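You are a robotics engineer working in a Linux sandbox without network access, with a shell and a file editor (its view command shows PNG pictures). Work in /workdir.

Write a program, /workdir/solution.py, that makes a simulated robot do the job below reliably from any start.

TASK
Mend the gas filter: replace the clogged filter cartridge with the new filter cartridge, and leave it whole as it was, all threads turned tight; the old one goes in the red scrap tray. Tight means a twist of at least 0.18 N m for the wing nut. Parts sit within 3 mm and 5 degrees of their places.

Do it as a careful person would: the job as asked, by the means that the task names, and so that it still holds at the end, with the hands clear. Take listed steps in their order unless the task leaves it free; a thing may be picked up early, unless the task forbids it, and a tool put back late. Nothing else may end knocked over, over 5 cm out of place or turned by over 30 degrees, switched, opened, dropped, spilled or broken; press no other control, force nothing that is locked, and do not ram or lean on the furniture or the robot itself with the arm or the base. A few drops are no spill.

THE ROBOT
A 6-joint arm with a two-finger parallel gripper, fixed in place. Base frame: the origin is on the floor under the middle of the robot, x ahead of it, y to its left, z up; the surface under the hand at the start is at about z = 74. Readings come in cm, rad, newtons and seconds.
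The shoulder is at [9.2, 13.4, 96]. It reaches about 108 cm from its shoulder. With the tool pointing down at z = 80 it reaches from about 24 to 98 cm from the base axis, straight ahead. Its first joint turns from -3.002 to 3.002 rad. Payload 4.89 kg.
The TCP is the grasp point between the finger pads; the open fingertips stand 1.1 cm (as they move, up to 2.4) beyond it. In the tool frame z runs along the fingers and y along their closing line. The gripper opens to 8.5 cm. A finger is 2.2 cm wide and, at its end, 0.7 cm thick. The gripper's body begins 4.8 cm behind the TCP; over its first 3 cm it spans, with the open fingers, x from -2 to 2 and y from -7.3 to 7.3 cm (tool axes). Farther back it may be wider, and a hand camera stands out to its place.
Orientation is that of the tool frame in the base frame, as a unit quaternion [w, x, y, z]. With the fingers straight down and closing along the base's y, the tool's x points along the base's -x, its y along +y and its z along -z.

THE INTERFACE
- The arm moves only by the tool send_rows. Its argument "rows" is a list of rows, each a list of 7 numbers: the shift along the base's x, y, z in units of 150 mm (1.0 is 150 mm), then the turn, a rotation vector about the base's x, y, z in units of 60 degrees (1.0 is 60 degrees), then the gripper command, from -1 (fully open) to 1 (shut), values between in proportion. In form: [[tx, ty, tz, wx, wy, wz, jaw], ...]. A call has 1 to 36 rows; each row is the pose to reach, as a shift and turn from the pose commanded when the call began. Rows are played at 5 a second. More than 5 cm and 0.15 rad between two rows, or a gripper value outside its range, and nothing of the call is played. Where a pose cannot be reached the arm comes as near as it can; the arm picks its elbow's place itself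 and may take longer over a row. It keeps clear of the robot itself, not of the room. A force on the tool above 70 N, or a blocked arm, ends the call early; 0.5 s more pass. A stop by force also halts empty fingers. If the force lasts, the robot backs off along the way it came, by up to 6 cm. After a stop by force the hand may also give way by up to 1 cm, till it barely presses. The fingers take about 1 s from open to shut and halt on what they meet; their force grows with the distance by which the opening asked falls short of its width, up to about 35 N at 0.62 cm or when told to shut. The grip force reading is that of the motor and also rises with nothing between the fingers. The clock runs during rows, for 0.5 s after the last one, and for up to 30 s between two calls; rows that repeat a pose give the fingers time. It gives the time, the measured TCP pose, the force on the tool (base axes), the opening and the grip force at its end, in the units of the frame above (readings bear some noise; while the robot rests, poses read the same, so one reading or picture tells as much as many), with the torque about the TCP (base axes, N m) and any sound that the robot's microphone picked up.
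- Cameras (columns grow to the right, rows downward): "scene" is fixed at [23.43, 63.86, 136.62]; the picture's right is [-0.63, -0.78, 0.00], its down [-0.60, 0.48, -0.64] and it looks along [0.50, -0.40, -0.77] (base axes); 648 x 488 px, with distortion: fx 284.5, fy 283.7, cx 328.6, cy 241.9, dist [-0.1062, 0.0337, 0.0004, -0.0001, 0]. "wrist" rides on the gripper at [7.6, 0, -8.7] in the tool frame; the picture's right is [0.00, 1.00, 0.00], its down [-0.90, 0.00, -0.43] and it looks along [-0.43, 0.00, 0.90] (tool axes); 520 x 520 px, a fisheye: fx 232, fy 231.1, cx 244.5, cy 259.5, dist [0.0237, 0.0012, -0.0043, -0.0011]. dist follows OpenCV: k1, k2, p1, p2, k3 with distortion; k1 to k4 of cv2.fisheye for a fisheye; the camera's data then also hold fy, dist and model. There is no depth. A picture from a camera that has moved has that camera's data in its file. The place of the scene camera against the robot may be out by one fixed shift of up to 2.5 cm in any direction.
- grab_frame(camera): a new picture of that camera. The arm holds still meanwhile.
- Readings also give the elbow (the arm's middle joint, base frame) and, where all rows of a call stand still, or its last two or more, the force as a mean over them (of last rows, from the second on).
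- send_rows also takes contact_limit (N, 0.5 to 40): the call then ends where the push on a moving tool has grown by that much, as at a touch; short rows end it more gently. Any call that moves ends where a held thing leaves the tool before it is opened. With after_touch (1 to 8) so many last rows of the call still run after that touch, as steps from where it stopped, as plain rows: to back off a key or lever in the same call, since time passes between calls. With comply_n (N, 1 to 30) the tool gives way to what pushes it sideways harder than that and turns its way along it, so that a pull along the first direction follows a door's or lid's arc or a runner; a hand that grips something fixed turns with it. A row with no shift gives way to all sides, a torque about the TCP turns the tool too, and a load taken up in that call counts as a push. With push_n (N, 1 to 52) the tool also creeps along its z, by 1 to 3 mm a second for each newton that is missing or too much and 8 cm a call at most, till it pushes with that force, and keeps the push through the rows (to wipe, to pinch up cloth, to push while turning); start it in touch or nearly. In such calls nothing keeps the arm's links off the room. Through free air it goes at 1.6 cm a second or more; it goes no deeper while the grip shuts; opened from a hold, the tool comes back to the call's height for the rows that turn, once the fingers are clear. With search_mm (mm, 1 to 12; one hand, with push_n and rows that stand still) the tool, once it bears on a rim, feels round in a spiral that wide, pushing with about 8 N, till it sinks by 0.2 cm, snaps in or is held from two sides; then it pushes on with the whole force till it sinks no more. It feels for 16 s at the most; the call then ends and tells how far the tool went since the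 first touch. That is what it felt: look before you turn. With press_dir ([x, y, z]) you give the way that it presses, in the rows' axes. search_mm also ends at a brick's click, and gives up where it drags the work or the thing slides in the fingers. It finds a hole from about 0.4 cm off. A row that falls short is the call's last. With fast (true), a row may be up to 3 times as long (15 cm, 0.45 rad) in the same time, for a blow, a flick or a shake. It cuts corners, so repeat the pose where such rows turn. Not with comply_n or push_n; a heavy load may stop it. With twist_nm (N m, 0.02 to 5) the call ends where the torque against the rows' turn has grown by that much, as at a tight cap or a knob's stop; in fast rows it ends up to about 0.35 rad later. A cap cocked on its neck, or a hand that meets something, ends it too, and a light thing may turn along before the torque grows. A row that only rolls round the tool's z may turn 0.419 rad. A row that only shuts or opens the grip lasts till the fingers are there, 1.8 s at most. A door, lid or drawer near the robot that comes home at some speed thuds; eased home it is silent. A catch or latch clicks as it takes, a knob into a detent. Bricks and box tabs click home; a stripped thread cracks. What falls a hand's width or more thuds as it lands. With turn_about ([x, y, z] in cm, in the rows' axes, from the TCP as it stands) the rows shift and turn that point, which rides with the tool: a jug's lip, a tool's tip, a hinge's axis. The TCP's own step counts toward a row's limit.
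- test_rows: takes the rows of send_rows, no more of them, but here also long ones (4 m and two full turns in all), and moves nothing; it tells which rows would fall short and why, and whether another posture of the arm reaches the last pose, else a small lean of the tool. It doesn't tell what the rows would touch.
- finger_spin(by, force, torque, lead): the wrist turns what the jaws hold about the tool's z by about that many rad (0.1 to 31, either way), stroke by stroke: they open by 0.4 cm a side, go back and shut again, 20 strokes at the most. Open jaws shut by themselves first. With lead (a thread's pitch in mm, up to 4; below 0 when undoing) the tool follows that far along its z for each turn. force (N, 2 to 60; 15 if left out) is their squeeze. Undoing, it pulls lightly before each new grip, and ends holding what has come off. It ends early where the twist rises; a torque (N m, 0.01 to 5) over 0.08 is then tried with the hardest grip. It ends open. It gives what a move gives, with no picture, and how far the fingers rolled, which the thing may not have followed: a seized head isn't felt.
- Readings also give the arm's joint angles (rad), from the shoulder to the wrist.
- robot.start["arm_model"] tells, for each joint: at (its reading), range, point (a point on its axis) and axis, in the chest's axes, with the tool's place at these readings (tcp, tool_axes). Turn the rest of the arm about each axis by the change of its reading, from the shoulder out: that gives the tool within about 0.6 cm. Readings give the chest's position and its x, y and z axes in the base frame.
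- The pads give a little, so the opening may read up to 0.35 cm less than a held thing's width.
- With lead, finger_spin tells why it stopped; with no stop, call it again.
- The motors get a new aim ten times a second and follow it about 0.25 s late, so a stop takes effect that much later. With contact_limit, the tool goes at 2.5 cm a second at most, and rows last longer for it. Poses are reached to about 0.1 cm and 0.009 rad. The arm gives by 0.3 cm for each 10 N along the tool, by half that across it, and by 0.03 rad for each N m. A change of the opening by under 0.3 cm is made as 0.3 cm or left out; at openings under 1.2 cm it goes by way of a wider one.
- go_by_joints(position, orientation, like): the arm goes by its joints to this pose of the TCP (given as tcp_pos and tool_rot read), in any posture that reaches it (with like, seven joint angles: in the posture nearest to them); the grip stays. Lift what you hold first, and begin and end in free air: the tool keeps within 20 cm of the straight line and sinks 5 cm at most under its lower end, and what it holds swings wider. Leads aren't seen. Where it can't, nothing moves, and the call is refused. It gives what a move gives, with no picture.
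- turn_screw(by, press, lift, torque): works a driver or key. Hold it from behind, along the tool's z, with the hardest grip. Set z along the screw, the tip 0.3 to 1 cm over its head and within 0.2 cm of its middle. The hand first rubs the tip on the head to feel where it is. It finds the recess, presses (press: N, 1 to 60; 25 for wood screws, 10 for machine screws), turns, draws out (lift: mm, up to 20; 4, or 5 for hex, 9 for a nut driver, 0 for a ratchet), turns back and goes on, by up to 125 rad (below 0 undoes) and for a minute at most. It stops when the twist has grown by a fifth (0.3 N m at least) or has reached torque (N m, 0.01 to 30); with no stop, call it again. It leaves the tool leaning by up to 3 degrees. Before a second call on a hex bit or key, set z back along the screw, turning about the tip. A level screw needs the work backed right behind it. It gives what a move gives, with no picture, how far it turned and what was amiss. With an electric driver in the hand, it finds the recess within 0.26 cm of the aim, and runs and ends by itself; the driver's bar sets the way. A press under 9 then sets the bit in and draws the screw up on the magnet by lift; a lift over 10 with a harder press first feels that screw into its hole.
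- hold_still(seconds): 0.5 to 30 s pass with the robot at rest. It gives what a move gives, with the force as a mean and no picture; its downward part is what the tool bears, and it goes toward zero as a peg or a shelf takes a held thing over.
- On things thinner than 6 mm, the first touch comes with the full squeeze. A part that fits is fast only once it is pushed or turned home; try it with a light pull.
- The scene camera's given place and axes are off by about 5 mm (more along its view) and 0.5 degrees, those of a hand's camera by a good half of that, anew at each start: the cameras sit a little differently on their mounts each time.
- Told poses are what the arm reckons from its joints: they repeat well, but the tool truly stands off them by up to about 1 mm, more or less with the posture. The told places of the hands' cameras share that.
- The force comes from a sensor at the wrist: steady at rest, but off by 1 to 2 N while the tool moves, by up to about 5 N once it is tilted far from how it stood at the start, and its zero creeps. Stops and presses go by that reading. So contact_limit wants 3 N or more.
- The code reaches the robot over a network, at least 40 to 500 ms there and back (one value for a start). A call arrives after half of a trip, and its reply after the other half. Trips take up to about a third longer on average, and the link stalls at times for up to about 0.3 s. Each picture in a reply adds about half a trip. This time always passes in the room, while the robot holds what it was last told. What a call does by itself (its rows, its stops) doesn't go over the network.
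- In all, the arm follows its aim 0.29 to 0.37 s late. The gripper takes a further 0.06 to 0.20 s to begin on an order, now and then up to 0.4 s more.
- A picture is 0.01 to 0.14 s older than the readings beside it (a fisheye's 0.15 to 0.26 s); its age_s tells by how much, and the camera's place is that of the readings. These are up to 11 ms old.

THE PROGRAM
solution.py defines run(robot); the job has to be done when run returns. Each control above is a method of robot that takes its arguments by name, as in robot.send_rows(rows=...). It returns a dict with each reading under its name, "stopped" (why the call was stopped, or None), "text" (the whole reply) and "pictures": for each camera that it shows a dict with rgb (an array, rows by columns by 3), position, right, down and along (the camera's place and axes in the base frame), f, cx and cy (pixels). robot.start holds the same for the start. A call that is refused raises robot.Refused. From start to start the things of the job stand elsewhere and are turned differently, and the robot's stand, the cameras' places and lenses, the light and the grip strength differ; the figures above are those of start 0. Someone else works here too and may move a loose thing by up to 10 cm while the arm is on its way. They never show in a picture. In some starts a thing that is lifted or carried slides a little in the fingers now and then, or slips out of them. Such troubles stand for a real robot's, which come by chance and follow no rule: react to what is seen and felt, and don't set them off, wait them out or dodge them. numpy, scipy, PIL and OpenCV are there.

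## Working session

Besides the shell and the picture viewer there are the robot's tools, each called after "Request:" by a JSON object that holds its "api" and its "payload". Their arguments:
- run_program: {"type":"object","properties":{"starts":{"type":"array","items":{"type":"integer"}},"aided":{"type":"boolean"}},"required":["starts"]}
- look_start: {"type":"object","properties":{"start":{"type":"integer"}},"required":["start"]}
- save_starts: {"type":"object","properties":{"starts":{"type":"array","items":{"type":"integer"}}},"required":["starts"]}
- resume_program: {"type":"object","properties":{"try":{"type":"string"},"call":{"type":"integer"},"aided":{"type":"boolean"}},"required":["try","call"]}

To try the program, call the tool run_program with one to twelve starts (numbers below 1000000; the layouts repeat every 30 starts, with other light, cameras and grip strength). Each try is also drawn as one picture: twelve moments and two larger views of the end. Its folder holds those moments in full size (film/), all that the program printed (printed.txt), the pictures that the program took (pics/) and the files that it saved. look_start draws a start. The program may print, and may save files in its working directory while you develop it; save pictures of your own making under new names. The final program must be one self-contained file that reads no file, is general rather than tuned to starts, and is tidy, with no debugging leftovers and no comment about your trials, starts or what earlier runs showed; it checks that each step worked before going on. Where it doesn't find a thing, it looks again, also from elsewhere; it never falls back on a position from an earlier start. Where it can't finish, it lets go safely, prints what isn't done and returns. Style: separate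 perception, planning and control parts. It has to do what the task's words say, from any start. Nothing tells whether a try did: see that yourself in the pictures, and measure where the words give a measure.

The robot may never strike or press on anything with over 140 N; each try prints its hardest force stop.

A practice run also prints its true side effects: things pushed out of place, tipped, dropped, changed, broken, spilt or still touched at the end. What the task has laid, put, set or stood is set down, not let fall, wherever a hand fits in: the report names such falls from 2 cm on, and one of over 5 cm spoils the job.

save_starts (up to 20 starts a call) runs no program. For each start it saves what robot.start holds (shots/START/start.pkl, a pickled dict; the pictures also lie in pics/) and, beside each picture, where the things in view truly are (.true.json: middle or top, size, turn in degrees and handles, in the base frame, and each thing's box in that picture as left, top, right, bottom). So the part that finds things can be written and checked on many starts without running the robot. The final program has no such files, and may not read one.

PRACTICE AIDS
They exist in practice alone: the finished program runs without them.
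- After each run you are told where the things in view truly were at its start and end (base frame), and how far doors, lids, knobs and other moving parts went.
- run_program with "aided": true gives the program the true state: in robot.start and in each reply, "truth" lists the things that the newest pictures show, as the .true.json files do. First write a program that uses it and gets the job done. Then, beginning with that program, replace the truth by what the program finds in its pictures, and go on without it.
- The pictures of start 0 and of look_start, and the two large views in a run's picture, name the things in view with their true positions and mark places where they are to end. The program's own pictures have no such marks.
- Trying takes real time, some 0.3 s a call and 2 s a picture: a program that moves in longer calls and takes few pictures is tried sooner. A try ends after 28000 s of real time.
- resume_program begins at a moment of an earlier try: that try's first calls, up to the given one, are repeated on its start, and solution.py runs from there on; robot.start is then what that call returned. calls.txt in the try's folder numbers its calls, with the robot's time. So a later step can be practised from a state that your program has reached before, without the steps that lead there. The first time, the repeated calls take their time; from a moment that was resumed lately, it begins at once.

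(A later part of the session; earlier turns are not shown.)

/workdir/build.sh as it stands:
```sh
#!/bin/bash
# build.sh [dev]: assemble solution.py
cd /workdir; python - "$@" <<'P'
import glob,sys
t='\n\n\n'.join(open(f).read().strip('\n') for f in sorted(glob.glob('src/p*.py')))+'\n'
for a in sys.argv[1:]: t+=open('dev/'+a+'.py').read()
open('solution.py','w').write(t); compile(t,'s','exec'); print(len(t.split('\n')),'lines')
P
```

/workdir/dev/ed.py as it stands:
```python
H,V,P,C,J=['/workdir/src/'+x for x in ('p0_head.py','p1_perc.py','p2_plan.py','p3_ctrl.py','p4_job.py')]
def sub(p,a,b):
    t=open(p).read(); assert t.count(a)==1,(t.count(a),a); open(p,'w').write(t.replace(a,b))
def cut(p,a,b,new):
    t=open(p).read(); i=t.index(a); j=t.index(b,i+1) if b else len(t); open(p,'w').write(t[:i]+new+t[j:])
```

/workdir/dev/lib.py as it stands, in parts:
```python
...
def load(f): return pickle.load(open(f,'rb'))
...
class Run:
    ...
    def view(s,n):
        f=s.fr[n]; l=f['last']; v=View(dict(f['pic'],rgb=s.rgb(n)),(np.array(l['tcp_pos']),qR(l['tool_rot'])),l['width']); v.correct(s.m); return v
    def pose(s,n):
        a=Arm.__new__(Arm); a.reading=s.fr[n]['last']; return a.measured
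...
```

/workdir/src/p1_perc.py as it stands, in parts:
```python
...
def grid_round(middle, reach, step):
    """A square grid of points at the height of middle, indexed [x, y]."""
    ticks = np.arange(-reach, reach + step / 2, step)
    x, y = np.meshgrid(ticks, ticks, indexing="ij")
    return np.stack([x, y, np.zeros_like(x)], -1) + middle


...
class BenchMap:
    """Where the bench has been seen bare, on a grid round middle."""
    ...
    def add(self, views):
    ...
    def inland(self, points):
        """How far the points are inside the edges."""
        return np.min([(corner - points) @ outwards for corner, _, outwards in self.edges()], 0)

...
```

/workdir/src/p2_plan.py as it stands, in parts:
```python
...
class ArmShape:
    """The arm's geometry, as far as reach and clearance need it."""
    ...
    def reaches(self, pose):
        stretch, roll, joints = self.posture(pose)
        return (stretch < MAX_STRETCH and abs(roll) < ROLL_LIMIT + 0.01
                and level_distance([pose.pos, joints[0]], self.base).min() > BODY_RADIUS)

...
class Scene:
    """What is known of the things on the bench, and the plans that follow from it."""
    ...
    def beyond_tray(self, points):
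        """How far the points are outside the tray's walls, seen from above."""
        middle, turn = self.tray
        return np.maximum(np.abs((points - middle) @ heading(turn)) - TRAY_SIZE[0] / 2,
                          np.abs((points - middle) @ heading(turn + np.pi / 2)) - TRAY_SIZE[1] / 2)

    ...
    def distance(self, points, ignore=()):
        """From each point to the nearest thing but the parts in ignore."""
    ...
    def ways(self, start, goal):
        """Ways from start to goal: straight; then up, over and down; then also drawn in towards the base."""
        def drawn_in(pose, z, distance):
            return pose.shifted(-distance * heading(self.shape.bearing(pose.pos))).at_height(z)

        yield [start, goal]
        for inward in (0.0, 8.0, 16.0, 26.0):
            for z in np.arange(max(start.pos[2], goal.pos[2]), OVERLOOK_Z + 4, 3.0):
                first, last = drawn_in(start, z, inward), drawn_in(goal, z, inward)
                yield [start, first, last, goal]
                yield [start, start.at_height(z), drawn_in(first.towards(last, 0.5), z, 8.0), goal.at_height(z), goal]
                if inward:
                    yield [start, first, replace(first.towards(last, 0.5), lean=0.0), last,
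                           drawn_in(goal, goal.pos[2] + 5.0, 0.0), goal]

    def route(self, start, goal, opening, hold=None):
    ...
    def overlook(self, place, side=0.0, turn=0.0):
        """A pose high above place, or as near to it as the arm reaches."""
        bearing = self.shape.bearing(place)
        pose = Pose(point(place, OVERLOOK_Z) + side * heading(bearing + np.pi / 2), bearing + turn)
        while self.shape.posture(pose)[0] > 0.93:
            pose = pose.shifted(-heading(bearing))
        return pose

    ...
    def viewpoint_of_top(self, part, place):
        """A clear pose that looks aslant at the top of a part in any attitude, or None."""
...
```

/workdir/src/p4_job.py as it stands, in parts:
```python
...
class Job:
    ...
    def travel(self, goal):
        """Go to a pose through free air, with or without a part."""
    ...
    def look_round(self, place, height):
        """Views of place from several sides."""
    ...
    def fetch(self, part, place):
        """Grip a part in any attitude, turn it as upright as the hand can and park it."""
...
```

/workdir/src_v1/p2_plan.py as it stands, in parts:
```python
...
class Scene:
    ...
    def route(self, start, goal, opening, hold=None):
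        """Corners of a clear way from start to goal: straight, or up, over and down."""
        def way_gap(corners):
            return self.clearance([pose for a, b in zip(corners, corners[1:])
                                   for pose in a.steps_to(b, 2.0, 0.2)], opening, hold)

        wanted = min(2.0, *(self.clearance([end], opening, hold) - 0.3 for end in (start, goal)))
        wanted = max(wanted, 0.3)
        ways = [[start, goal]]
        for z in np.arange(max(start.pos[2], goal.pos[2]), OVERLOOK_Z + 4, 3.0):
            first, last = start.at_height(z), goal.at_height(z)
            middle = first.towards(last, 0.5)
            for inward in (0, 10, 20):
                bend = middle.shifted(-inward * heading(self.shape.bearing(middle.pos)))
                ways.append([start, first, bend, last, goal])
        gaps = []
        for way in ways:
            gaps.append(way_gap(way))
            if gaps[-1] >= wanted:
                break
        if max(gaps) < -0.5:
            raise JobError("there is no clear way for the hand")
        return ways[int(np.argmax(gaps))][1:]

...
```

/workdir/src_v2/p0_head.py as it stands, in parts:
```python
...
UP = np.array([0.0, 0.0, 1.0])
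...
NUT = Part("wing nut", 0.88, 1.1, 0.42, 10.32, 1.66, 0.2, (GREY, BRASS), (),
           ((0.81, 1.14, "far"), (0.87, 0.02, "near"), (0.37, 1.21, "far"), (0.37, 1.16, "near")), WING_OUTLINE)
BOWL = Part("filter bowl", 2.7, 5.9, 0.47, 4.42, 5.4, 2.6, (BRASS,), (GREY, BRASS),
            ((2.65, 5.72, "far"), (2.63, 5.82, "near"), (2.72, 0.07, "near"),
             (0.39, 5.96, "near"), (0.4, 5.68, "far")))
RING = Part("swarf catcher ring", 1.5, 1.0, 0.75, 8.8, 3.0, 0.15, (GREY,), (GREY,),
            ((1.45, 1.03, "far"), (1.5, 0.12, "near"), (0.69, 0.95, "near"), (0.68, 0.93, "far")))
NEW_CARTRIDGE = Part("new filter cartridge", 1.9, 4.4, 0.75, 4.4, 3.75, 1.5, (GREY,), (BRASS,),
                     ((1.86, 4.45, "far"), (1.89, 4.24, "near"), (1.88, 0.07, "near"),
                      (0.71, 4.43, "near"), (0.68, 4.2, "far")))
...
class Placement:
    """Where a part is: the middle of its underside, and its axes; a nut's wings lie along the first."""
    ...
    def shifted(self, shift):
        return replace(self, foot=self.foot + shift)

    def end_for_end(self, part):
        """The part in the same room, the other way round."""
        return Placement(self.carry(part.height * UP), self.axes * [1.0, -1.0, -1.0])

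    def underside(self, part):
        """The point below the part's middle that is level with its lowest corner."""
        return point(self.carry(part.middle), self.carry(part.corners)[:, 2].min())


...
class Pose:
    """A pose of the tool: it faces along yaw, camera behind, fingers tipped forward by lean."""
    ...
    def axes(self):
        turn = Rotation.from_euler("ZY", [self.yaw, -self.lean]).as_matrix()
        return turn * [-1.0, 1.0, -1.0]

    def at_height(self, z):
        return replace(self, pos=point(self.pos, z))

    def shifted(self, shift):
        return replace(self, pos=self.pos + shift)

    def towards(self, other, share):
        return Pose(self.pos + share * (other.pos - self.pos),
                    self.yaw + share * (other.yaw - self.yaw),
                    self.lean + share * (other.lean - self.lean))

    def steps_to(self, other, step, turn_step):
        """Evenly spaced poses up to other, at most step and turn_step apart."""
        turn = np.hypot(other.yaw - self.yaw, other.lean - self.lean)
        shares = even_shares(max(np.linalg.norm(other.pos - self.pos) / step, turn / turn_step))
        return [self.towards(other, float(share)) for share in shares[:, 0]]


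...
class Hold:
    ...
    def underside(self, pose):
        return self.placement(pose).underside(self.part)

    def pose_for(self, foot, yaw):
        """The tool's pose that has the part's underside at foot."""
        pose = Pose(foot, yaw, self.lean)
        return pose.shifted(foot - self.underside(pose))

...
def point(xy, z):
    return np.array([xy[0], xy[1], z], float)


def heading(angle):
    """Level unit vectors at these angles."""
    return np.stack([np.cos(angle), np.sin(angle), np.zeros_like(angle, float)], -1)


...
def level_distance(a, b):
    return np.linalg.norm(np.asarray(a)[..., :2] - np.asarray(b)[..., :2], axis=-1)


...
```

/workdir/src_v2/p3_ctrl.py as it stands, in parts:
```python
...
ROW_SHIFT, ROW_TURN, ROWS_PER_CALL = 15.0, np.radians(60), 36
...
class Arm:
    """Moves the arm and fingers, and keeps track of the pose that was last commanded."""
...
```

```bash
cd /workdir; cat src/p1_perc.py
```

```text
# ======================================================================================
# Perception
# ======================================================================================

def step_up(x, width):
    return 0.5 + 0.5 * np.tanh(x / width)


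def sample(image, pixels):
    """Bilinear samples of an image; zero outside it."""
    flat = pixels.reshape(-1, 2).astype(np.float32)
    count = len(flat)
    padded = np.pad(flat, ((0, -count % 256), (0, 0))).reshape(-1, 256, 2)
    values = cv2.remap(image, padded, None, cv2.INTER_LINEAR)
    return values.reshape((-1,) + image.shape[2:])[:count].reshape(pixels.shape[:-1] + image.shape[2:])


def classify_colours(rgb):
    """Soft colour classes of each pixel, judged against the bench, which is the bluest large thing."""
    smooth, level = cv2.GaussianBlur(rgb, (0, 0), 0.8), np.median(rgb)
    logs = np.log(smooth + 0.06 * level + 1.0)
    warmth = logs[..., 0] - logs[..., 2]
    redness = logs[..., 0] - logs[..., 1]
    lit = smooth.mean(2) >= 0.4 * level
    blue = lit & (warmth < np.percentile(warmth[lit], 3) + 0.33)
    warmth -= np.median(warmth[blue])
    redness -= np.median(redness[blue])
    bench = step_up(0.27 - warmth, 0.08)
    red = step_up(redness - 0.75 - 0.12 * np.maximum(warmth, 1.0), 0.1)
    brass = step_up(warmth - 0.95, 0.15) * (1 - red)
    grey = np.maximum(1 - bench - red - brass, 0)
    return np.dstack([bench, grey, brass, red]).astype(np.float32)


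class View:
    """One picture and the geometry of its camera."""

    def __init__(self, picture, tool=None, opening=None):
        """tool is (position, axes) for the camera that rides on the gripper."""
        self.picture, self.tool, self.opening = picture, tool, opening
        self.eye = np.array(picture["position"])
        self.axes = np.array([picture["right"], picture["down"], picture["along"]]).T
        rgb = picture["rgb"].astype(np.float32)
        self.colours = classify_colours(rgb)
        level = np.median(rgb[rgb.max(2) > 8])
        self.shades = np.sqrt(cv2.GaussianBlur(rgb, (0, 0), 0.8) / level)

    def correct(self, mount_error):
        """Apply a shift of the camera on its mount, given in its own axes."""
        self.eye = self.picture["position"] + self.axes @ mount_error

    def project(self, points):
        pic = self.picture
        x, y, z = np.moveaxis((points - self.eye) @ self.axes, -1, 0)
        k = np.pad(np.asarray(pic.get("dist", ()), float), (0, 5))
        if pic.get("model") == "fisheye":
            r = np.maximum(np.hypot(x, y), 1e-9)
            t = np.arctan2(r, z)
            scale = t * np.polyval([k[3], k[2], k[1], k[0], 1.0], t * t) / r
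            u, v = x * scale, y * scale
        else:
            x, y = x / np.maximum(z, 1e-3), y / np.maximum(z, 1e-3)
            r2 = x * x + y * y
            scale = np.polyval([k[4], k[1], k[0], 1.0], np.minimum(r2, 4.0))
            u = x * scale + 2 * k[2] * x * y + k[3] * (r2 + 2 * x * x)
            v = y * scale + 2 * k[3] * x * y + k[2] * (r2 + 2 * y * y)
        return np.stack([pic["cx"] + pic["f"] * u, pic["cy"] + pic.get("fy", pic["f"]) * v], -1) - 0.5

    def sees(self, points):
        """Which points lie in the picture and are not behind the gripper."""
        pixels = self.project(points)
        size = np.array(self.colours.shape[1::-1])
        seen = ((pixels > 2) & (pixels < size - 3)).all(-1)
        seen &= unit(points - self.eye) @ self.axes[:, 2] > 0.5
        if self.tool is None:
            return seen
        position, axes = self.tool
        eye, ray = (self.eye - position) @ axes, (points - self.eye) @ axes
        enters, leaves = ((x - eye[0]) / np.minimum(ray[..., 0], -1e-6) for x in (1.25, -1.25))
        passes_tips = (fingertip_reach(self.opening) + 0.3 - eye[2]) / np.maximum(ray[..., 2], 1e-6)
        share = np.minimum(np.minimum(leaves, passes_tips), 1.0)
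        finger = (share > enters) & (np.abs(eye[1] + share * ray[..., 1]) > self.opening / 2 - 0.15)
        palm = (enters < 1) & (eye[2] + enters * ray[..., 2] < -3.0)
        return seen & ~finger & ~palm

    def colours_at(self, points):
        """Colour classes at these points; all zero where they are not seen."""
        return sample(self.colours, self.project(points)) * self.sees(points)[..., None]


# ---- Coarse search by colour ---------------------------------------------------------

def grid_round(middle, reach, step):
    """A square grid of points at the height of middle, indexed [x, y]."""
    ticks = np.arange(-reach, reach + step / 2, step)
    x, y = np.meshgrid(ticks, ticks, indexing="ij")
    return np.stack([x, y, np.zeros_like(x)], -1) + middle


def agreement(views, pattern, classes, places=1):
    """For each place, how well the points pattern(view) show these colour classes."""
    shown, seen, total = np.zeros(places), np.zeros(places), np.zeros(places)
    for view in views:
        points, counted = pattern(view)
        colours = view.colours_at(points) * counted[..., None]
        shown += colours[..., list(classes)].sum((1, 2))
        seen += colours.sum((1, 2))
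        total = np.maximum(total, counted.sum(1))
    return (shown + 0.25) / (np.maximum(seen, 0.7 * total) + 0.5)


def facing(feet, axis, eye):
    """Unit vectors across the axis, towards the eye and sideways, and the eye's distance."""
    towards = eye - feet
    towards = towards - (towards @ axis)[..., None] * axis
    near = unit(towards + [1e-4, 2e-4, 3e-4])
    return near, np.cross(axis, near), np.linalg.norm(towards, axis=-1)


def rim_pattern(feet, axis, rims, outside=None):
    """A pattern of points on rims (radius, height, first angle, last angle, count).

    Angles count from the side of the eye. With outside, a part, the points count only
    where that part does not cover them.
    """
    radius, height, angle = np.concatenate(
        [np.stack([np.full(n, r), np.full(n, h), np.linspace(a, b, n)]) for r, h, a, b, n in rims], 1)

    def pattern(view):
        near, side, _ = facing(feet, axis, view.eye)
        points = (feet[:, None] + height[:, None] * axis
                  + (radius * np.cos(angle))[:, None] * near[:, None]
                  + (radius * np.sin(angle))[:, None] * side[:, None])
        counted = np.ones(points.shape[:2], bool)
        if outside is not None:
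            rays = unit(points - view.eye)
            climb = rays @ axis
            climb = np.where(np.abs(climb) < 1e-3, 1e-3, climb)
            for level in np.linspace(0, outside.height, 5):
                crossing = points + rays * ((level - height) / climb)[..., None]
                off_axis = np.linalg.norm(crossing - feet[:, None] - level * axis, axis=-1)
                counted &= off_axis > outside.radius + 0.25
        return points, counted
    return pattern


def wing_pattern(feet, angles):
    """A pattern of points on the upper edges of the wings of upright nuts."""
    spans = np.array([-2.0, -1.7, -1.4, -1.1, 1.1, 1.4, 1.7, 2.0])
    heights = np.minimum(np.abs(spans) + 0.2, WING_HEIGHT - 0.1)
    points = feet[:, None] + spans[:, None] * heading(angles)[:, None] + heights[:, None] * UP
    return lambda view: (points, np.ones(points.shape[:2], bool))


def top_score(views, part, feet, axis=UP):
    """How well the colours of the part's top show, for each of the feet."""
    face = [(part.bore + share * (part.radius - part.bore), part.height, -3.0, 3.0, 12) for share in (0.35, 0.7)]
    return agreement(views, rim_pattern(feet, axis, face), part.top, len(feet))


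def standing_score(views, part, feet, ground=BENCH):
    """How much the pictures look like the part standing upright at each of the feet."""
    r, h, count = part.radius, part.height, len(feet)
    around = [(r + 0.55, level, -3.0, 3.0, 16) for level in (0, h / 2, h)]
    score = top_score(views, part, feet)
    score *= agreement(views, rim_pattern(feet, UP, around, part), (ground,), count) ** 2
    if part.flank:
        flank = [(0.8 * r, share * h, -0.9, 0.9, 5) for share in (0.15, 0.35, 0.55)]
        slant = np.mean([level_distance(view.eye, feet) > 3 * r for view in views], 0)
        solid = part.top + part.flank
        score *= (slant * agreement(views, rim_pattern(feet, UP, flank), part.flank, count) ** 0.5
                  + (1 - slant) * agreement(views, rim_pattern(feet, UP, flank), set(solid), count))
    return score


def filter_score(views, feet):
    """How much the pictures look like the closed filter standing at each of the feet."""
    whole, top, count = (-3.0, 3.0), BOWL.seat + BOWL.height, len(feet)
    brass = [(2.1, top, *whole, 14), (2.2, 8.0, -1.2, 1.2, 6), (2.2, 6.0, -1.2, 1.2, 6)]
    beside = [(4.2, top, 1.6, 4.7, 10), (9.0, 0.0, -2.4, 2.4, 14)]
    return (agreement(views, rim_pattern(feet, UP, brass), (BRASS,), count)
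            * agreement(views, rim_pattern(feet, UP, [(0.6, top + 1, *whole, 8)]), (GREY,), count) ** 0.3
            * agreement(views, rim_pattern(feet, UP, [(3.8, 0.5, *whole, 14)]), (GREY, BRASS), count)
            * agreement(views, rim_pattern(feet, UP, beside), (BENCH,), count) ** 0.5)


def best_place(views, score, middle, reach, step, probe, allowed=None):
    """The best scoring place near middle and its score; only places with something at probe count."""
    feet = grid_round(middle, reach, step).reshape(-1, 3)
    colours = np.array([view.colours_at(feet + probe) for view in views])
    likely = colours[..., BENCH].sum(0) < 0.6 * colours.sum((0, 2))
    if allowed is not None:
        likely &= allowed(feet)
    feet = feet[likely]
    if not len(feet):
        return middle, 0.0
    scores = np.concatenate([score(views, chunk) for chunk in np.array_split(feet, len(feet) // 2000 + 1)])
    return feet[scores.argmax()], float(scores.max())


def colour_map(views, middle, reach, step):
    """A grid, and on it the colour classes that each view shows there."""
    grid = grid_round(middle, reach, step)
    return grid, np.array([view.colours_at(grid) for view in views])


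def match_shape(grid, layers, angles):
    """Best place and turn of a flat shape: layers are (map, mask(along, across)) pairs."""
    step = grid[1, 0, 0] - grid[0, 0, 0]
    offsets = grid_round(np.zeros(3), step * np.ceil(27 / step), step)
    best = (0.0, grid[0, 0], 0.0)
    for angle in angles:
        along, across = offsets @ heading(angle), offsets @ heading(angle + np.pi / 2)
        score = 1.0
        for layer, mask in layers:
            kernel = mask(along, across).astype(np.float32)
            score = score * cv2.filter2D(layer.astype(np.float32), -1, kernel / kernel.sum(),
                                         borderType=cv2.BORDER_CONSTANT)
        peak = np.unravel_index(score.argmax(), score.shape)
        if score[peak] > best[0]:
            best = (float(score[peak]), grid[peak], angle)
    return best


def find_tray(view, middle, reach, step):
    """The tray's (middle, turn), or None."""
    grid, (colours,) = colour_map([view], middle + 0.7 * TRAY_SIZE[2] * UP, reach, step)

    def beyond(along, across):
        return np.maximum(np.abs(along) - TRAY_SIZE[0] / 2, np.abs(across) - TRAY_SIZE[1] / 2)

    score, place, angle = match_shape(
        grid, [(colours[..., RED], lambda a, b: beyond(a, b) < 0),
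               (1 - colours[..., RED], lambda a, b: (beyond(a, b) > 0) & (beyond(a, b) < 2)),
               (0.5 + 0.5 * colours[..., BENCH], lambda a, b: (beyond(a, b) > 2) & (beyond(a, b) < 5))],
        np.radians(np.arange(0, 180, 6)))
    return (point(place, middle[2]), angle) if score > 0.25 else None


def shows_tray_floor(view, middle):
    """Whether the view shows red, and no bench, round middle."""
    shown = view.colours_at(grid_round(middle, 3.0, 0.5)).sum((0, 1))
    return shown[RED] > 10 * shown[BENCH] + 10


def find_leaflet(views, middle):
    """The middle of the leaflet's front foot and the direction behind it, or None."""
    grid, colours = colour_map(views, middle, 65, 1.0)
    bench = colours[..., BENCH].max(0)
    covered = (1 - bench) * (colours.sum(3).max(0) > 0.5)
    half = LEAFLET_SIZE[0] / 2
    score, place, angle = match_shape(
        grid, [(covered, lambda t, s: (t > 0) & (t < 4) & (np.abs(s) < half)),
               (bench, lambda t, s: (t < 0) & (t > -3) & (np.abs(s) < half)),
               (1 - covered, lambda t, s: (np.abs(t - 1) < 2) & (np.abs(s - half - 2.5) < 2)),
               (1 - covered, lambda t, s: (np.abs(t - 1) < 2) & (np.abs(s + half + 2.5) < 2))],
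        np.radians(np.arange(0, 360, 3)))
    return (place, angle) if score > 0.4 else None


class BenchMap:
    """Where the bench has been seen bare, on a grid round middle."""

    def __init__(self, middle, views, step=0.5):
        self.grid, self.step = grid_round(middle, 85, step), step
        self.bare = np.zeros(self.grid.shape[:2], np.uint8)
        self.room = None        # how far bare bench extends round each point
        self.outline = None     # the corners of the known bench, anticlockwise
        self.add(views)

    def add(self, views):
        for view in views:
            self.bare |= view.colours_at(self.grid)[..., BENCH] > 0.5
        padded = np.pad(cv2.medianBlur(self.bare, 3), 1)
        self.room = self.step * cv2.distanceTransform(padded, cv2.DIST_L2, 5)[1:-1, 1:-1]
        _, labels, stats, _ = cv2.connectedComponentsWithStats((self.room > 2.0).astype(np.uint8))
        cells = self.grid[labels == 1 + stats[1:, cv2.CC_STAT_AREA].argmax()][:, :2].astype(np.float32)
        corners = cv2.approxPolyDP(cv2.convexHull(cells), 0.7, True)[:, 0]
        self.outline = np.array([point(corner, BENCH_Z) for corner in corners])

    def edges(self):
        """For each edge of the known bench: a point on it, and unit vectors along it and outwards."""
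        along = unit(np.roll(self.outline, -1, 0) - self.outline)
        outwards = np.cross(along, UP)
        return zip(self.outline + 2.0 * outwards, along, outwards)

    def inland(self, points):
        """How far the points are inside the edges."""
        return np.min([(corner - points) @ outwards for corner, _, outwards in self.edges()], 0)

    def surroundings(self):
        """Flat pieces that cover what shows beyond the edges."""
        return [np.array([corner + a * along + b * outwards for a, b in product((-60, 200), (-0.5, 60))])
                for corner, along, outwards in self.edges()]


def wing_angle(views, foot, ground):
    """The line of the wings of a nut that stands at foot, and how plainly they show."""
    angles = np.radians(np.arange(0, 180, 2.0))
    feet = np.tile(foot, (len(angles), 1))
    others = [c for c in (BENCH, GREY, BRASS) if c != ground] if ground == BENCH else [GREY]
    score = agreement(views, wing_pattern(feet, angles), others, len(angles))
    score = sum(np.roll(score, k) for k in range(-3, 4)) / 7
    return float(angles[score.argmax()]), float(score.max() - np.median(score))


def hole_contrast(view, place):
    """How much darker than its surroundings the hole shows in the top of a bowl at place: 0 to 1."""
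    middles = grid_round(BOWL.height * UP, 0.5, 0.1).reshape(-1, 1, 3)
    circle = heading(np.linspace(0, 2 * np.pi, 12, endpoint=False))
    hole, around = (sample(view.shades, view.project(place.carry(middles + radius * circle))).mean(2) ** 2
                    for radius in (0.15, 0.95))
    return float((1 - hole.mean(1) / np.percentile(around, 20, axis=1)).max())


# ---- Fine fit to edges ---------------------------------------------------------------

def outline(part, place, eye):
    """Points on the edges of the part, the edges' directions there, and which face the eye."""
    near, side, distance = facing(place.foot, place.axis, eye)
    points, tangents, visible = [], [], []
    for radius, height, half in part.arcs:
        count = int(np.clip(12 * radius, 9, 26))
        angle = np.linspace(-1.45, 1.45, count) + (np.pi if half == "far" else 0)
        cos, sin = np.cos(angle)[:, None], np.sin(angle)[:, None]
        points.append(place.foot + height * place.axis + radius * (cos * near + sin * side))
        tangents.append(cos * side - sin * near)
        visible.append((height > part.height / 2) | (cos[:, 0] * distance > 1.3 * radius))
    return np.concatenate(points), np.concatenate(tangents), np.concatenate(visible)


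def edge_normals(view, points, tangents):
    pixels = view.project(points)
    along = unit(view.project(points + 0.02 * tangents) - pixels)
    return pixels, along[..., ::-1] * [1.0, -1.0]


def edge_strength(view, pixels, normals):
    """How sharply the colour changes across these pixels: 0 to 1."""
    along = normals[..., ::-1] * [1.0, -1.0]
    change = sum(sample(view.shades, pixels + k * along + normals)
                 - sample(view.shades, pixels + k * along - normals) for k in (-1.2, 0.0, 1.2))
    size = np.linalg.norm(change, axis=-1) / 3
    return size / (size + 0.08)


def edge_score(view, part, place, shifts):
    """How well the part's outline lies on edges of the picture, for each shift of it."""
    points, tangents, visible = outline(part, place, view.eye)
    points = points[visible] + shifts[:, None]
    seen = view.sees(points)
    strength = edge_strength(view, *edge_normals(view, points, tangents[visible]))
    return (strength * seen).sum(1) / np.maximum(seen.sum(1), 0.6 * visible.sum())


def nearest_edges(view, part, place, reach):
    """For each outline point: the edge found within reach pixels, its normal and its weight."""
    points, tangents, visible = outline(part, place, view.eye)
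    pixels, normals = edge_normals(view, points, tangents)
    offsets = np.arange(-reach, reach + 0.01, 0.25)
    strength = edge_strength(view, pixels[:, None] + offsets[:, None] * normals[:, None], normals[:, None])
    peaks = np.pad((strength[:, 1:-1] >= strength[:, :-2]) & (strength[:, 1:-1] > strength[:, 2:]),
                   ((0, 0), (1, 1)))
    merit = strength * peaks * np.exp(-0.5 * (offsets / reach) ** 2)
    weights = merit.max(1) * visible * view.sees(points)
    return pixels + offsets[merit.argmax(1)][:, None] * normals, normals, weights


def fit_edges(view, part, place_of, spreads):
    """Values, each about its spread or less, that lay the outline at place_of(values) on edges.

    Also gives the share of the outline that then lies on edges.
    """
    values = np.zeros(len(spreads))
    for reach in (3.0, 2.0, 2.0):
        found, normals, weights = nearest_edges(view, part, place_of(values), reach)

        def misses(trial):
            return ((view.project(outline(part, place_of(trial), view.eye)[0]) - found) * normals).sum(1)

        def residuals(trial):
            miss = misses(trial)
            return np.concatenate([2.0 * weights * miss / (1 + (miss / 0.6) ** 2) ** 0.35, trial / spreads])

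        values = least_squares(residuals, values, x_scale=spreads, max_nfev=15).x
    on_edge = (np.abs(misses(values)) < 0.8) & (weights > 0.2)
    return values, float(on_edge.sum() / max((weights > 0).sum(), 0.4 * len(weights)))


def refine_standing(view, part, foot, reach, depth=0.0):
    """The exact foot of a part that stands within reach of foot, and the quality of the fit.

    Its distance from the camera may be out by up to depth.
    """
    ray = unit(foot + part.height * UP - view.eye)
    level = grid_round(np.zeros(3), reach, min(0.08, reach / 8)).reshape(-1, 3)
    shifts = np.concatenate([level + farther * ray for farther in np.arange(-depth, depth + 0.01, 0.3)])
    foot = foot + shifts[edge_score(view, part, Placement.upright(foot), shifts).argmax()]
    spreads = np.array([0.5, 0.5, 0.02 + depth])
    shift, quality = fit_edges(view, part, lambda shift: Placement.upright(foot + shift), spreads)
    return foot + shift, quality


def fit_height(view, part, foot, lowest, highest):
    """The foot of an upright part that is between lowest and highest above foot, and the fit's score."""
    shifts = np.arange(lowest, highest + 0.01, 0.04)[:, None] * UP
    scores = edge_score(view, part, Placement.upright(foot), shifts)
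    return foot + shifts[scores.argmax()], float(scores.max())


def fit_on_post(views, part, seat):
    """The best placement of a part that hangs on the post at or above its seat, maybe askew; and its quality."""
    play = max(part.radius - 1.7, 0.2)
    level = grid_round(np.zeros(3), play, 0.1 + play / 10).reshape(-1, 3)
    shifts = np.concatenate([level + rise * UP for rise in np.arange(-0.1, 1.3, 0.1 + play / 10)])
    leaning = [tilt * heading(turn) for tilt in (0.17, 0.34) for turn in np.radians(np.arange(0, 360, 30))]
    best = (0.0, None)
    for turn in [np.zeros(3)] + (leaning if part is not NUT else []):
        axes = Rotation.from_rotvec(turn).as_matrix()
        place = Placement(seat + part.middle - axes @ part.middle, axes)
        scores = np.mean([edge_score(view, part, place, shifts) for view in views], 0) - 0.08 * np.linalg.norm(turn)
        if scores.max() > best[0]:
            best = (scores.max(), place.shifted(shifts[scores.argmax()]))
    place = best[1]
    quality = np.mean([fit_edges(view, part, place.shifted, np.full(3, 0.05))[1] for view in views])
    return place, float(quality * min(1.0, top_score(views, part, place.foot[None], place.axis)[0] / 0.75))


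def calibrate(views, foot):
    """The wrist camera's mount error and the bowl's foot, from views all round the closed filter.

    Also gives the number of views that agree with them.
    """
    lid = replace(BOWL, arcs=BOWL.arcs[:2])
    error = np.zeros(3)
    for reach, depth in ((1.2, 0.9), (0.4, 0.3)):
        for view in views:
            view.correct(error)
        fits = [refine_standing(view, lid, foot, reach, depth) for view in views]
        good = np.array([quality > 0.65 for _, quality in fits])

        def misses(values):
            return np.array([seen + view.axes @ (values[:3] - error) - point(values[3:], foot[2])
                             for view, (seen, _) in zip(views, fits)]) * good[:, None]

        values = least_squares(lambda values: np.append(misses(values), 0.05 * values[:3]),
                               np.append(error, foot[:2]), loss="soft_l1", f_scale=0.06).x
        agreeing = int((good & (np.linalg.norm(misses(values), axis=1) < 0.25)).sum())
        error, foot = values[:3], point(values[3:], foot[2])
    for view in views:
        view.correct(error)
    return error, foot, agreeing


# ---- Parts in any attitude, by their silhouettes -------------------------------------

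class TopView:
    """A picture redrawn on a level plane: 1 where a thing shows, -1 on bench or tray, else 0.

    The known pieces are left out, but for a flat brass top, against which grey things show.
    """

    def __init__(self, view, middle, reach, step, known=(), brass_top=None):
        self.eye, self.step = view.eye, step
        self.grid = grid_round(middle, reach, step)
        colours = view.colours_at(self.grid)
        evidence = colours @ [-1.0, 1.0, 1.0, -1.0] * (1 - self.grown(self.silhouette(known), 0.25))
        if brass_top is not None:
            higher = [piece for piece in known if piece[:, 2].max() > brass_top[:, 2].max() + 0.1]
            higher = [np.maximum(piece, [-np.inf, -np.inf, brass_top[0, 2]]) for piece in higher]
            covered = self.grown(self.silhouette(higher) | (1 - self.silhouette([brass_top])), 0.1)
            evidence += colours @ [0.0, 1.0, -1.0, 0.0] * (1 - covered)
        self.evidence = evidence.astype(np.float32)

    def silhouette(self, pieces):
        mask, origin = np.zeros(self.grid.shape[:2], np.uint8), self.grid[0, 0]
        for corners in pieces:
            rays = corners - self.eye
            flat = self.eye + rays * (origin[2] - self.eye[2]) / np.minimum(rays[:, 2:], -1.0)
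            cells = 16 * (flat - origin)[:, 1::-1] / self.step
            cv2.fillConvexPoly(mask, cv2.convexHull(cells.astype(np.int32)), 1, shift=4)
        return mask

    def disc(self, radius):
        size = 2 * int(round(radius / self.step)) + 1
        return cv2.getStructuringElement(cv2.MORPH_ELLIPSE, (size, size))

    def grown(self, mask, margin):
        return cv2.dilate(mask, self.disc(margin))

    def gain(self, pieces):
        """The area that speaks for these pieces, less that which speaks against them."""
        return float(self.evidence[self.silhouette(pieces) > 0].sum()) * self.step ** 2

    def within(self, radius):
        """Round each point, the area where a thing shows and the area where anything does."""
        kernel = self.disc(radius).astype(np.float32) * self.step ** 2
        return np.array([cv2.filter2D(layer, -1, kernel, borderType=cv2.BORDER_CONSTANT)
                         for layer in (np.maximum(self.evidence, 0), np.abs(self.evidence))])


def find_valve_turn(views, foot):
    """The direction from the filter's axis to the valve's coil."""
    tops = [TopView(view, foot, 12, 0.2) for view in views]
    return max(np.radians(np.arange(0, 360, 2.0)),
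               key=lambda turn: sum(top.gain(valve_pieces(foot, turn)) for top in tops))


def likely_spots(views, part, middle, reach, known, brass_top=None, count=3):
    """The places near middle where something unknown of about the part's size shows, best first."""
    tops = [TopView(view, middle + 0.8 * part.radius * UP, reach, 0.2, known, brass_top) for view in views]
    inner, near, far = (sum(top.within(radius) for top in tops)
                        for radius in (0.9 * part.radius, 1.25 * part.extent, 1.25 * part.extent + 1.5))
    around = far - near
    score = inner[0] / (inner[1] + part.radius ** 2) * (1 - around[0] / (around[1] + 0.5)) ** 3
    grid, spots = tops[0].grid, []
    score *= 1 - 0.3 * level_distance(grid, middle) / reach
    while len(spots) < count and score.max() > 0.2:
        spots.append(point(grid[np.unravel_index(score.argmax(), score.shape)], middle[2]))
        score *= level_distance(grid, spots[-1]) > 2 * part.extent
    return spots


def climb(score, values, steps, halvings):
    """Search along one value at a time for the highest score; gives the score and the values."""
    best = score(values)
    for moves in (np.diag(steps)[np.nonzero(steps)] / 2 ** k for k in range(halvings + 1)):
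        improved = True
        while improved:
            improved = False
            for move in (*moves, *-moves):
                trial = score(values + move)
                if trial > best + 1e-4:
                    best, values, improved = trial, values + move, True
    return best, values


def fit_silhouette(views, part, spot, known, brass_top=None):
    """The placement near spot that best explains the silhouettes, and how well: 0 to 1."""
    tops = [TopView(view, spot + part.radius * UP, 3 + 2 * part.extent, part.extent / 32, known, brass_top)
            for view in views]

    def placement(start, values):
        """start turned by values[3:], with its underside at spot + values[:3]."""
        place = Placement(spot, (Rotation.from_rotvec(values[3:]) * start).as_matrix())
        return place.shifted(spot + point(values, abs(values[2])) - place.underside(part))

    def fit(start, values, steps, halvings):
        def score(values):
            place = placement(start, values)
            gain = np.mean([top.gain([place.carry(piece) for piece in part.pieces]) for top in tops])
            return gain / part.extent ** 2 - 0.03 * abs(values[2])

        return *climb(score, values, np.array(steps), halvings), start

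    def match(place):
        shown = missed = area = 0.0
        for top in tops:
            inside = top.silhouette([place.carry(piece) for piece in part.pieces])
            beside = top.grown(inside, 1.2) - inside
            shown += (np.maximum(top.evidence, 0) * inside).sum()
            missed += (np.maximum(-top.evidence, 0) * inside + np.maximum(top.evidence, 0) * beside).sum()
            area += inside.sum()
        return float(shown / max(shown + missed, 0.4 * area, 1.0))

    turns = np.radians(np.arange(0, 360 if part is NUT else 180, 30))
    best = []
    for tilt, tries, freedom in ((0.0, turns[:6 if part is NUT else 1], 0.0), (np.pi / 2, turns, 1.0)):
        rough = [fit(Rotation.from_euler("ZX", [turn, tilt]), np.zeros(6), [0.8, 0.8, 0, 0, 0, 0.2], 1)
                 for turn in tries]
        rough.sort(key=lambda result: -result[0])
        steps = [0.3, 0.3, 0.3 * freedom, 0.2 * freedom, 0.2 * freedom, 0.2]
        _, values, start = max((fit(start, values, steps, 3) for _, values, start in rough[:3]),
                               key=lambda result: result[0])
        place = placement(start, values)
        best.append((place, match(place)))
    standing, fallen = best
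    return standing if standing[1] > fallen[1] - 0.04 else fallen
```

```bash
cd /workdir; cat > dev/scenes.py <<'P'
from lib import *
out={}
for d in sorted(glob.glob('/workdir/runs/02[234]_*')):
    R=Run(d.split('/')[-1]); L=R.start%30
    if L in out: continue
    txt='\n'.join(R.log)
    num=lambda s:[float(x) for x in re.findall(r'-?\d+\.\d+',s)]
    t=num(re.findall(r'= find_tray V\d+ -> (\(.*\))',txt)[0])
    lf=re.findall(r'= find_leaflet \((.*?)\) -> (\S.*) \d+\.\ds',txt)[0]
    vt=float(re.findall(r'= find_valve_turn .* -> (\S+)',txt)[0])
    views=[R.view(int(v[1:])) for v in lf[0].split(',')]
    b=BenchMap(R.filter,views); l=num(lf[1])
    out[L]=dict(filter=R.filter,valve_turn=vt,tray=(np.array(t[:3]),t[3]),leaflet=(np.array(l[:3]),l[3]) if l else None,bare=b.bare)
pickle.dump(out,open('/workdir/dev/scenes.pkl','wb')); print(len(out))
P
dev/py dev/scenes.py
cat > dev/t_plan.py <<'P'
from lib import *
import collections
S=load('/workdir/dev/scenes.pkl'); rng=np.random.default_rng(int(sys.argv[1])); N=int(sys.argv[2]); mode=sys.argv[3] if len(sys.argv)>3 else 'any'
def scene(L):
    d=S[L]; sc=Scene(ArmShape(load(f'/workdir/shots/{L}/start.pkl')))
    for k in('filter','valve_turn','tray','leaflet'): setattr(sc,k,d[k])
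    b=BenchMap.__new__(BenchMap); b.grid,b.step,b.bare=grid_round(d['filter'],85,0.5),0.5,d['bare']; b.add([]); sc.bench=b; return sc
SC={L:scene(L) for L in S}
class FakeArm:
    def __init__(s,pose): s.pose=pose; s.opening=8.5; s.width=8.5; s.gripping=True; s.bad=[]
    def move(s,*c,**k):
        for p in c:
            if not all(s.shape.reaches(q) for q in s.pose.steps_to(p,1.5,0.15)): s.bad.append(p)
            s.pose=p
    def set_opening(s,o,rows=1): s.opening=o; s.width=o+1.2 if rows==3 else o
    measured=property(lambda s:s.pose)
class FakeJob(Job):
    def __init__(s,sc,pose):
        s.scene=sc; s.arm=FakeArm(pose); s.arm.shape=sc.shape; s.hold=None; s.sight_error=None; s.tried_grips=[]
    def look(s): return None
    def lower_onto(s,foot,creep=0): s.arm.pose=s.hold.pose_for(foot,s.arm.pose.yaw); return 0.
res=collections.Counter(); T=[]
for i in range(N):
    L=int(rng.integers(30)); sc=SC[L]; part=[NUT,BOWL,RING,NEW_CARTRIDGE][int(rng.integers(4))]; sc.loose={}; sc.stack={}
    while True:
        p=sc.filter+rng.uniform(0,1)**0.5*50*heading(rng.uniform(0,7)); r=level_distance(p,sc.shape.base)
        if sc.bench.inland(p)>1.5 and sc.distance(p+0.5*UP)>part.extent and sc.beyond_tray(p)>3 and (mode!='near' or r<38) and (mode!='far' or r>75): break
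    tilt=[np.pi/2,np.pi/2,0,np.pi][int(rng.integers(4))] if part in(BOWL,NEW_CARTRIDGE) else [0,1.3,np.pi/2,np.pi][int(rng.integers(4))] if part is NUT else [0,np.pi/2][int(rng.integers(2))]
    pl=Placement(p,Rotation.from_euler('ZX',[rng.uniform(0,7),tilt]).as_matrix()); pl=pl.shifted(p-pl.underside(part))
    j=FakeJob(sc,sc.overlook(sc.filter)); stage='views'; t0=time.process_time()
    try:
        nv=len(j.look_round(p,9.0))
        if part is BOWL:
            stage='top'; q=sc.viewpoint_of_top(BOWL,pl) or sc.viewpoint_of_top(BOWL,pl.end_for_end(BOWL))
            if q: j.travel(q)
        stage='fetch'; j.fetch(part,pl); stage='back'; j.look_round(j.lost_at,9.0); out='ok' if not j.arm.bad else 'bad'
    except (JobError,PartLost) as e: out=stage+('+held' if j.hold else '')+': '+re.sub(part.name,'X',str(e))
    T.append(time.process_time()-t0); res[out]+=1
    if out!='ok': print(i,L,part.name,p[:2].round(1),'r%.0f'%r,'inl%.0f'%sc.bench.inland(p),'gap%.0f'%sc.distance(p+0.5*UP),'t%.0f'%np.degrees(tilt),nv,out,'%.1fs'%T[-1])
print(res,np.mean(T).round(1),np.max(T).round(1))
P
(dev/py dev/t_plan.py 1 150 > /tmp/p1.txt 2>&1 &) ; timeout 550 dev/py dev/t_plan.py 2 100 near > /tmp/p2.txt 2>&1; cat /tmp/p1.txt; echo; cat /tmp/p2.txt
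```

```text
30
4 22 new filter cartridge [25.6 19.3] r27 inl2 gap18 t180 3 fetch: there is no clear way for the hand 0.9s
7 13 filter bowl [  35.5 -103.6] r108 inl9 gap16 t0 0 fetch: the X cannot be reached 0.8s
8 10 new filter cartridge [27.1 25. ] r33 inl4 gap29 t180 3 fetch: there is no clear way for the hand 0.9s
27 15 wing nut [72.3 93. ] r114 inl2 gap30 t74 0 fetch: the X cannot be reached 0.1s
30 26 filter bowl [41.4 98.2] r104 inl2 gap43 t90 0 fetch: the X cannot be reached 0.1s
39 13 filter bowl [104.1 -51.5] r111 inl7 gap28 t180 0 fetch: the X cannot be reached 0.8s
42 13 wing nut [ 62.8 -97.2] r113 inl8 gap3 t0 0 fetch: the X cannot be reached 0.1s
70 14 swarf catcher ring [103.3  70.8] r120 inl2 gap2 t0 0 fetch: the X cannot be reached 0.8s
86 14 filter bowl [25.8 30.5] r36 inl2 gap26 t180 3 fetch: there is no clear way for the hand 0.8s
93 19 new filter cartridge [76.8 78.3] r106 inl6 gap5 t90 0 fetch: the X cannot be reached 0.2s
95 13 filter bowl [ 94.6 -56.5] r105 inl13 gap21 t90 0 fetch: the X cannot be reached 0.1s
103 15 wing nut [99.1 34.7] r99 inl3 gap3 t0 0 fetch: the X cannot be reached 0.1s
114 11 filter bowl [ 98.1 -46. ] r103 inl11 gap33 t90 0 fetch: the X cannot be reached 0.2s
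120 15 wing nut [75.8 85.5] r110 inl5 gap22 t90 0 fetch: the X cannot be reached 0.2s
132 13 wing nut [  39.7 -104.6] r110 inl8 gap14 t0 0 fetch: the X cannot be reached 0.2s
Counter({'ok': 135, 'fetch: the X cannot be reached': 12, 'fetch: there is no clear way for the hand': 3}) 0.9 2.9
```

```bash
cd /workdir; python - <<'P'
t=open('dev/t_plan.py').read()
t=t.replace("""    L=int(rng.integers(30)); sc=SC[L]; part=[NUT,BOWL,RING,NEW_CARTRIDGE][int(rng.integers(4))]; sc.loose={}; sc.stack={}
    while True:
""","""    part=[NUT,BOWL,RING,NEW_CARTRIDGE][int(rng.integers(4))]
    while True:
        L=int(rng.integers(30)); sc=SC[L]; sc.loose={}; sc.stack={}
""").replace("(mode!='far' or r>75)","(mode!='far' or 75<r<98)")
open('dev/t_plan.py','w').write(t)
P
(timeout 500 dev/py -u dev/t_plan.py 3 150 far > /tmp/p1.txt 2>&1 &) ; timeout 500 dev/py -u dev/t_plan.py 2 150 near > /tmp/p2.txt 2>&1; sleep 20; cat /tmp/p1.txt; echo; cat /tmp/p2.txt
```

```text
4 15 wing nut [96.8 14.7] r92 inl11 gap3 t180 0 fetch: the X cannot be reached 0.2s

6 28 swarf catcher ring [ 29.8 -14.2] r28 inl8 gap23 t90 3 fetch: there is no clear way for the hand 0.2s
12 3 new filter cartridge [25.1 18.4] r27 inl3 gap26 t0 3 fetch: the X cannot be reached 0.9s
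15 6 wing nut [27.6  4.6] r22 inl8 gap18 t74 0 fetch: the X cannot be reached 0.1s
22 9 filter bowl [25.6  9. ] r22 inl7 gap21 t0 0 fetch: the X cannot be reached 0.9s
23 6 wing nut [35.2  8.6] r30 inl16 gap14 t90 3 fetch: there is no clear way for the hand 0.3s
33 10 wing nut [29.5  7.2] r25 inl4 gap27 t74 0 fetch: the X cannot be reached 0.1s
42 12 new filter cartridge [23.4 29.5] r34 inl5 gap23 t180 3 fetch: there is no clear way for the hand 0.8s
43 9 wing nut [20.7  8. ] r17 inl2 gap25 t74 0 fetch: the X cannot be reached 0.1s
44 26 new filter cartridge [30.1 24.6] r34 inl11 gap14 t90 3 fetch: there is no clear way for the hand 0.2s
46 3 new filter cartridge [28.  26.9] r35 inl9 gap25 t180 3 fetch: there is no clear way for the hand 0.8s
51 17 new filter cartridge [26.7 16.8] r27 inl8 gap13 t0 3 fetch: the X cannot be reached 0.8s
56 5 new filter cartridge [30.8  0.6] r25 inl6 gap18 t90 0 fetch: the X cannot be reached 0.1s
57 25 filter bowl [29.6  8.4] r25 inl11 gap12 t90 1 fetch: the X cannot be reached 0.1s
58 28 wing nut [37.6 -7.4] r32 inl14 gap21 t180 3 fetch: there is no clear way for the hand 0.2s
60 3 new filter cartridge [29.6 10.8] r26 inl5 gap20 t90 1 fetch: the X cannot be reached 0.1s
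61 5 filter bowl [22.9 19.6] r26 inl4 gap26 t0 1 fetch: the X cannot be reached 0.8s
62 21 filter bowl [28.3  9. ] r24 inl2 gap20 t0 0 fetch: the X cannot be reached 0.8s
63 10 swarf catcher ring [28.6 13.3] r26 inl4 gap28 t90 1 fetch: the X cannot be reached 0.1s
67 28 new filter cartridge [30.4  9.8] r26 inl2 gap39 t0 1 fetch: the X cannot be reached 0.8s
69 12 new filter cartridge [29.7 13. ] r27 inl10 gap13 t90 3 fetch: the X cannot be reached 0.1s
71 28 new filter cartridge [29.8  8.2] r25 inl2 gap38 t180 1 fetch: the X cannot be reached 0.8s
72 26 filter bowl [21.2 25.8] r30 inl2 gap21 t180 3 fetch: there is no clear way for the hand 0.8s
75 5 swarf catcher ring [24.9  4. ] r19 inl3 gap24 t90 0 fetch: the X cannot be reached 0.1s
77 9 filter bowl [31.1  7.5] r26 inl13 gap18 t90 1 fetch: the X cannot be reached 0.1s
78 25 swarf catcher ring [26.5  6.4] r22 inl8 gap15 t90 0 fetch: the X cannot be reached 0.1s
82 25 swarf catcher ring [36.7  3.6] r31 inl16 gap12 t90 3 fetch: there is no clear way for the hand 0.2s
85 21 filter bowl [39.1  3.8] r33 inl8 gap17 t180 3 fetch: there is no clear way for the hand 0.8s
92 9 swarf catcher ring [21.7 19.1] r25 inl4 gap17 t90 0 fetch: the X cannot be reached 0.1s
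93 17 new filter cartridge [24.5 29.2] r35 inl6 gap15 t180 3 fetch: there is no clear way for the hand 0.8s
99 10 new filter cartridge [28.5  6.1] r23 inl3 gap28 t90 0 fetch: the X cannot be reached 0.1s
101 10 new filter cartridge [33.3 15. ] r31 inl9 gap23 t90 3 fetch: there is no clear way for the hand 0.2s
105 3 swarf catcher ring [30.5  8.3] r26 inl4 gap18 t90 1 fetch: the X cannot be reached 0.1s
106 29 wing nut [32.7 15.9] r31 inl9 gap18 t180 3 fetch: there is no clear way for the hand 0.2s
114 12 swarf catcher ring [20.7 20.9] r26 inl2 gap23 t90 1 fetch: the X cannot be reached 0.1s
122 24 wing nut [25.3 24.3] r31 inl6 gap26 t90 3 fetch: there is no clear way for the hand 0.2s
123 16 filter bowl [39.4  7. ] r34 inl11 gap11 t180 3 fetch: there is no clear way for the hand 0.8s
125 20 new filter cartridge [31.1  4.6] r25 inl3 gap21 t90 1 fetch: the X cannot be reached 0.1s
127 17 swarf catcher ring [22.1 13.6] r21 inl4 gap18 t90 0 fetch: the X cannot be reached 0.1s
135 26 swarf catcher ring [22.  17.2] r23 inl3 gap24 t0 0 fetch: the X cannot be reached 0.7s
138 6 swarf catcher ring [31.   1.8] r25 inl8 gap21 t90 1 fetch: the X cannot be reached 0.1s
140 22 filter bowl [28.2 11.4] r25 inl5 gap15 t90 0 fetch: the X cannot be reached 0.1s
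141 24 wing nut [37.9  7.4] r33 inl10 gap15 t180 3 fetch: there is no clear way for the hand 0.2s
146 5 wing nut [31.   6.4] r26 inl9 gap18 t0 1 fetch: the X cannot be reached 0.1s
149 9 swarf catcher ring [19.6 19.1] r23 inl2 gap18 t90 0 fetch: the X cannot be reached 0.1s
Counter({'ok': 106, 'fetch: the X cannot be reached': 29, 'fetch: there is no clear way for the hand': 15}) 0.6 2.4
```

```bash
cd /workdir; cp -r src src_v3; cat > dev/e10.py <<'P'
from ed import *
sub(P,'''"""Ways from start to goal: straight; then up, over and down; then also drawn in towards the base."""''','''"""Ways from start to goal: straight; then up, over and down; then also drawn towards or from the base."""''')
sub(P,'''for inward in (0.0, 8.0, 16.0, 26.0):''','''for inward in (0.0, 8.0, 16.0, 26.0, -8.0, -16.0):''')
sub(P,'''                yield [start, first, last, goal]
                yield [start, start.at_height(z), drawn_in(first.towards(last, 0.5), z, 8.0), goal.at_height(z), goal]
                if inward:
                    yield [start, first, replace(first.towards(last, 0.5), lean=0.0), last,
                           drawn_in(goal, goal.pos[2] + 5.0, 0.0), goal]
''','''                middle = first.towards(last, 0.5)
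                yield [start, first, last, goal]
                yield [start, start.at_height(z), drawn_in(middle, z, np.copysign(8.0, inward)),
                       goal.at_height(z), goal]
                if inward:
                    yield [start, first, replace(middle, lean=0.0), last, goal.shifted(5.0 * UP), goal]
''')
P
dev/py dev/e10.py; timeout 500 dev/py -u dev/t_plan.py 2 150 near 2>&1 | grep -v 'cannot be reached 0'
```

```text
Counter({'ok': 121, 'fetch: the X cannot be reached': 29}) 0.7 2.6
```

```bash
cd /workdir; cat > dev/probe.py <<'P'

def run(robot):
    arm=Arm(robot); sh=ArmShape(robot.start); out=open('probe.txt','w')
    for bearing in (-30,0,30,60):
      for dy in (0,-60,60,-120,120):
        for lean in (0,-25,25):
            b=np.radians(bearing); yaw=b+np.radians(dy)
            first=Pose(point(sh.base,76.5)+45*heading(b),yaw,np.radians(lean))
            poses=arm.pose.steps_to(first,30,0.9)
            n=len(poses); rs=list(range(40,13,-1))
            poses+=[replace(first,pos=point(sh.base,76.5)+r*heading(b)) for r in rs]
            rows=[[*map(float,(p.pos-arm.pose.pos)/ROW_SHIFT),*map(float,Rotation.from_matrix(p.axes@arm.axes.T).as_rotvec()/ROW_TURN),-1.0] for p in poses]
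            try: t=robot.test_rows(rows=rows)['text']
            except robot.Refused as e: t='REF '+str(e)
            out.write('%d %d %d n=%d | %s\n'%(bearing,dy,lean,n,t.replace('\n',' | ')))
P
./build.sh probe
```

```text
2051 lines
```

Request:
{"api": "run_program", "payload": {"starts": [9], "aided": true}}

```text
start 9: the program ran to its end; ended at 3 s after 60 calls; force stops 0; side effects: none; picture: runs/036_start9/film.png
truly, at the start (base frame, cm): new filter cartridge middle [41.0, 39.6, 76.2], turned -108.0 degrees; filter bowl middle [54.5, 40.0, 81.3], turned -90.0 degrees; wing nut middle [54.5, 40.0, 85.4], turned -90.0 degrees; scrap top [47.2, 23.7, 74.4], turned -50.0 degrees
truly, at the end (base frame, cm): new filter cartridge middle [41.0, 39.6, 76.2], turned -108.0 degrees; filter bowl middle [54.5, 40.0, 81.3], turned -90.0 degrees; wing nut middle [54.5, 40.0, 85.4], turned -90.0 degrees; scrap top [47.2, 23.7, 74.4], turned -50.0 degrees
```

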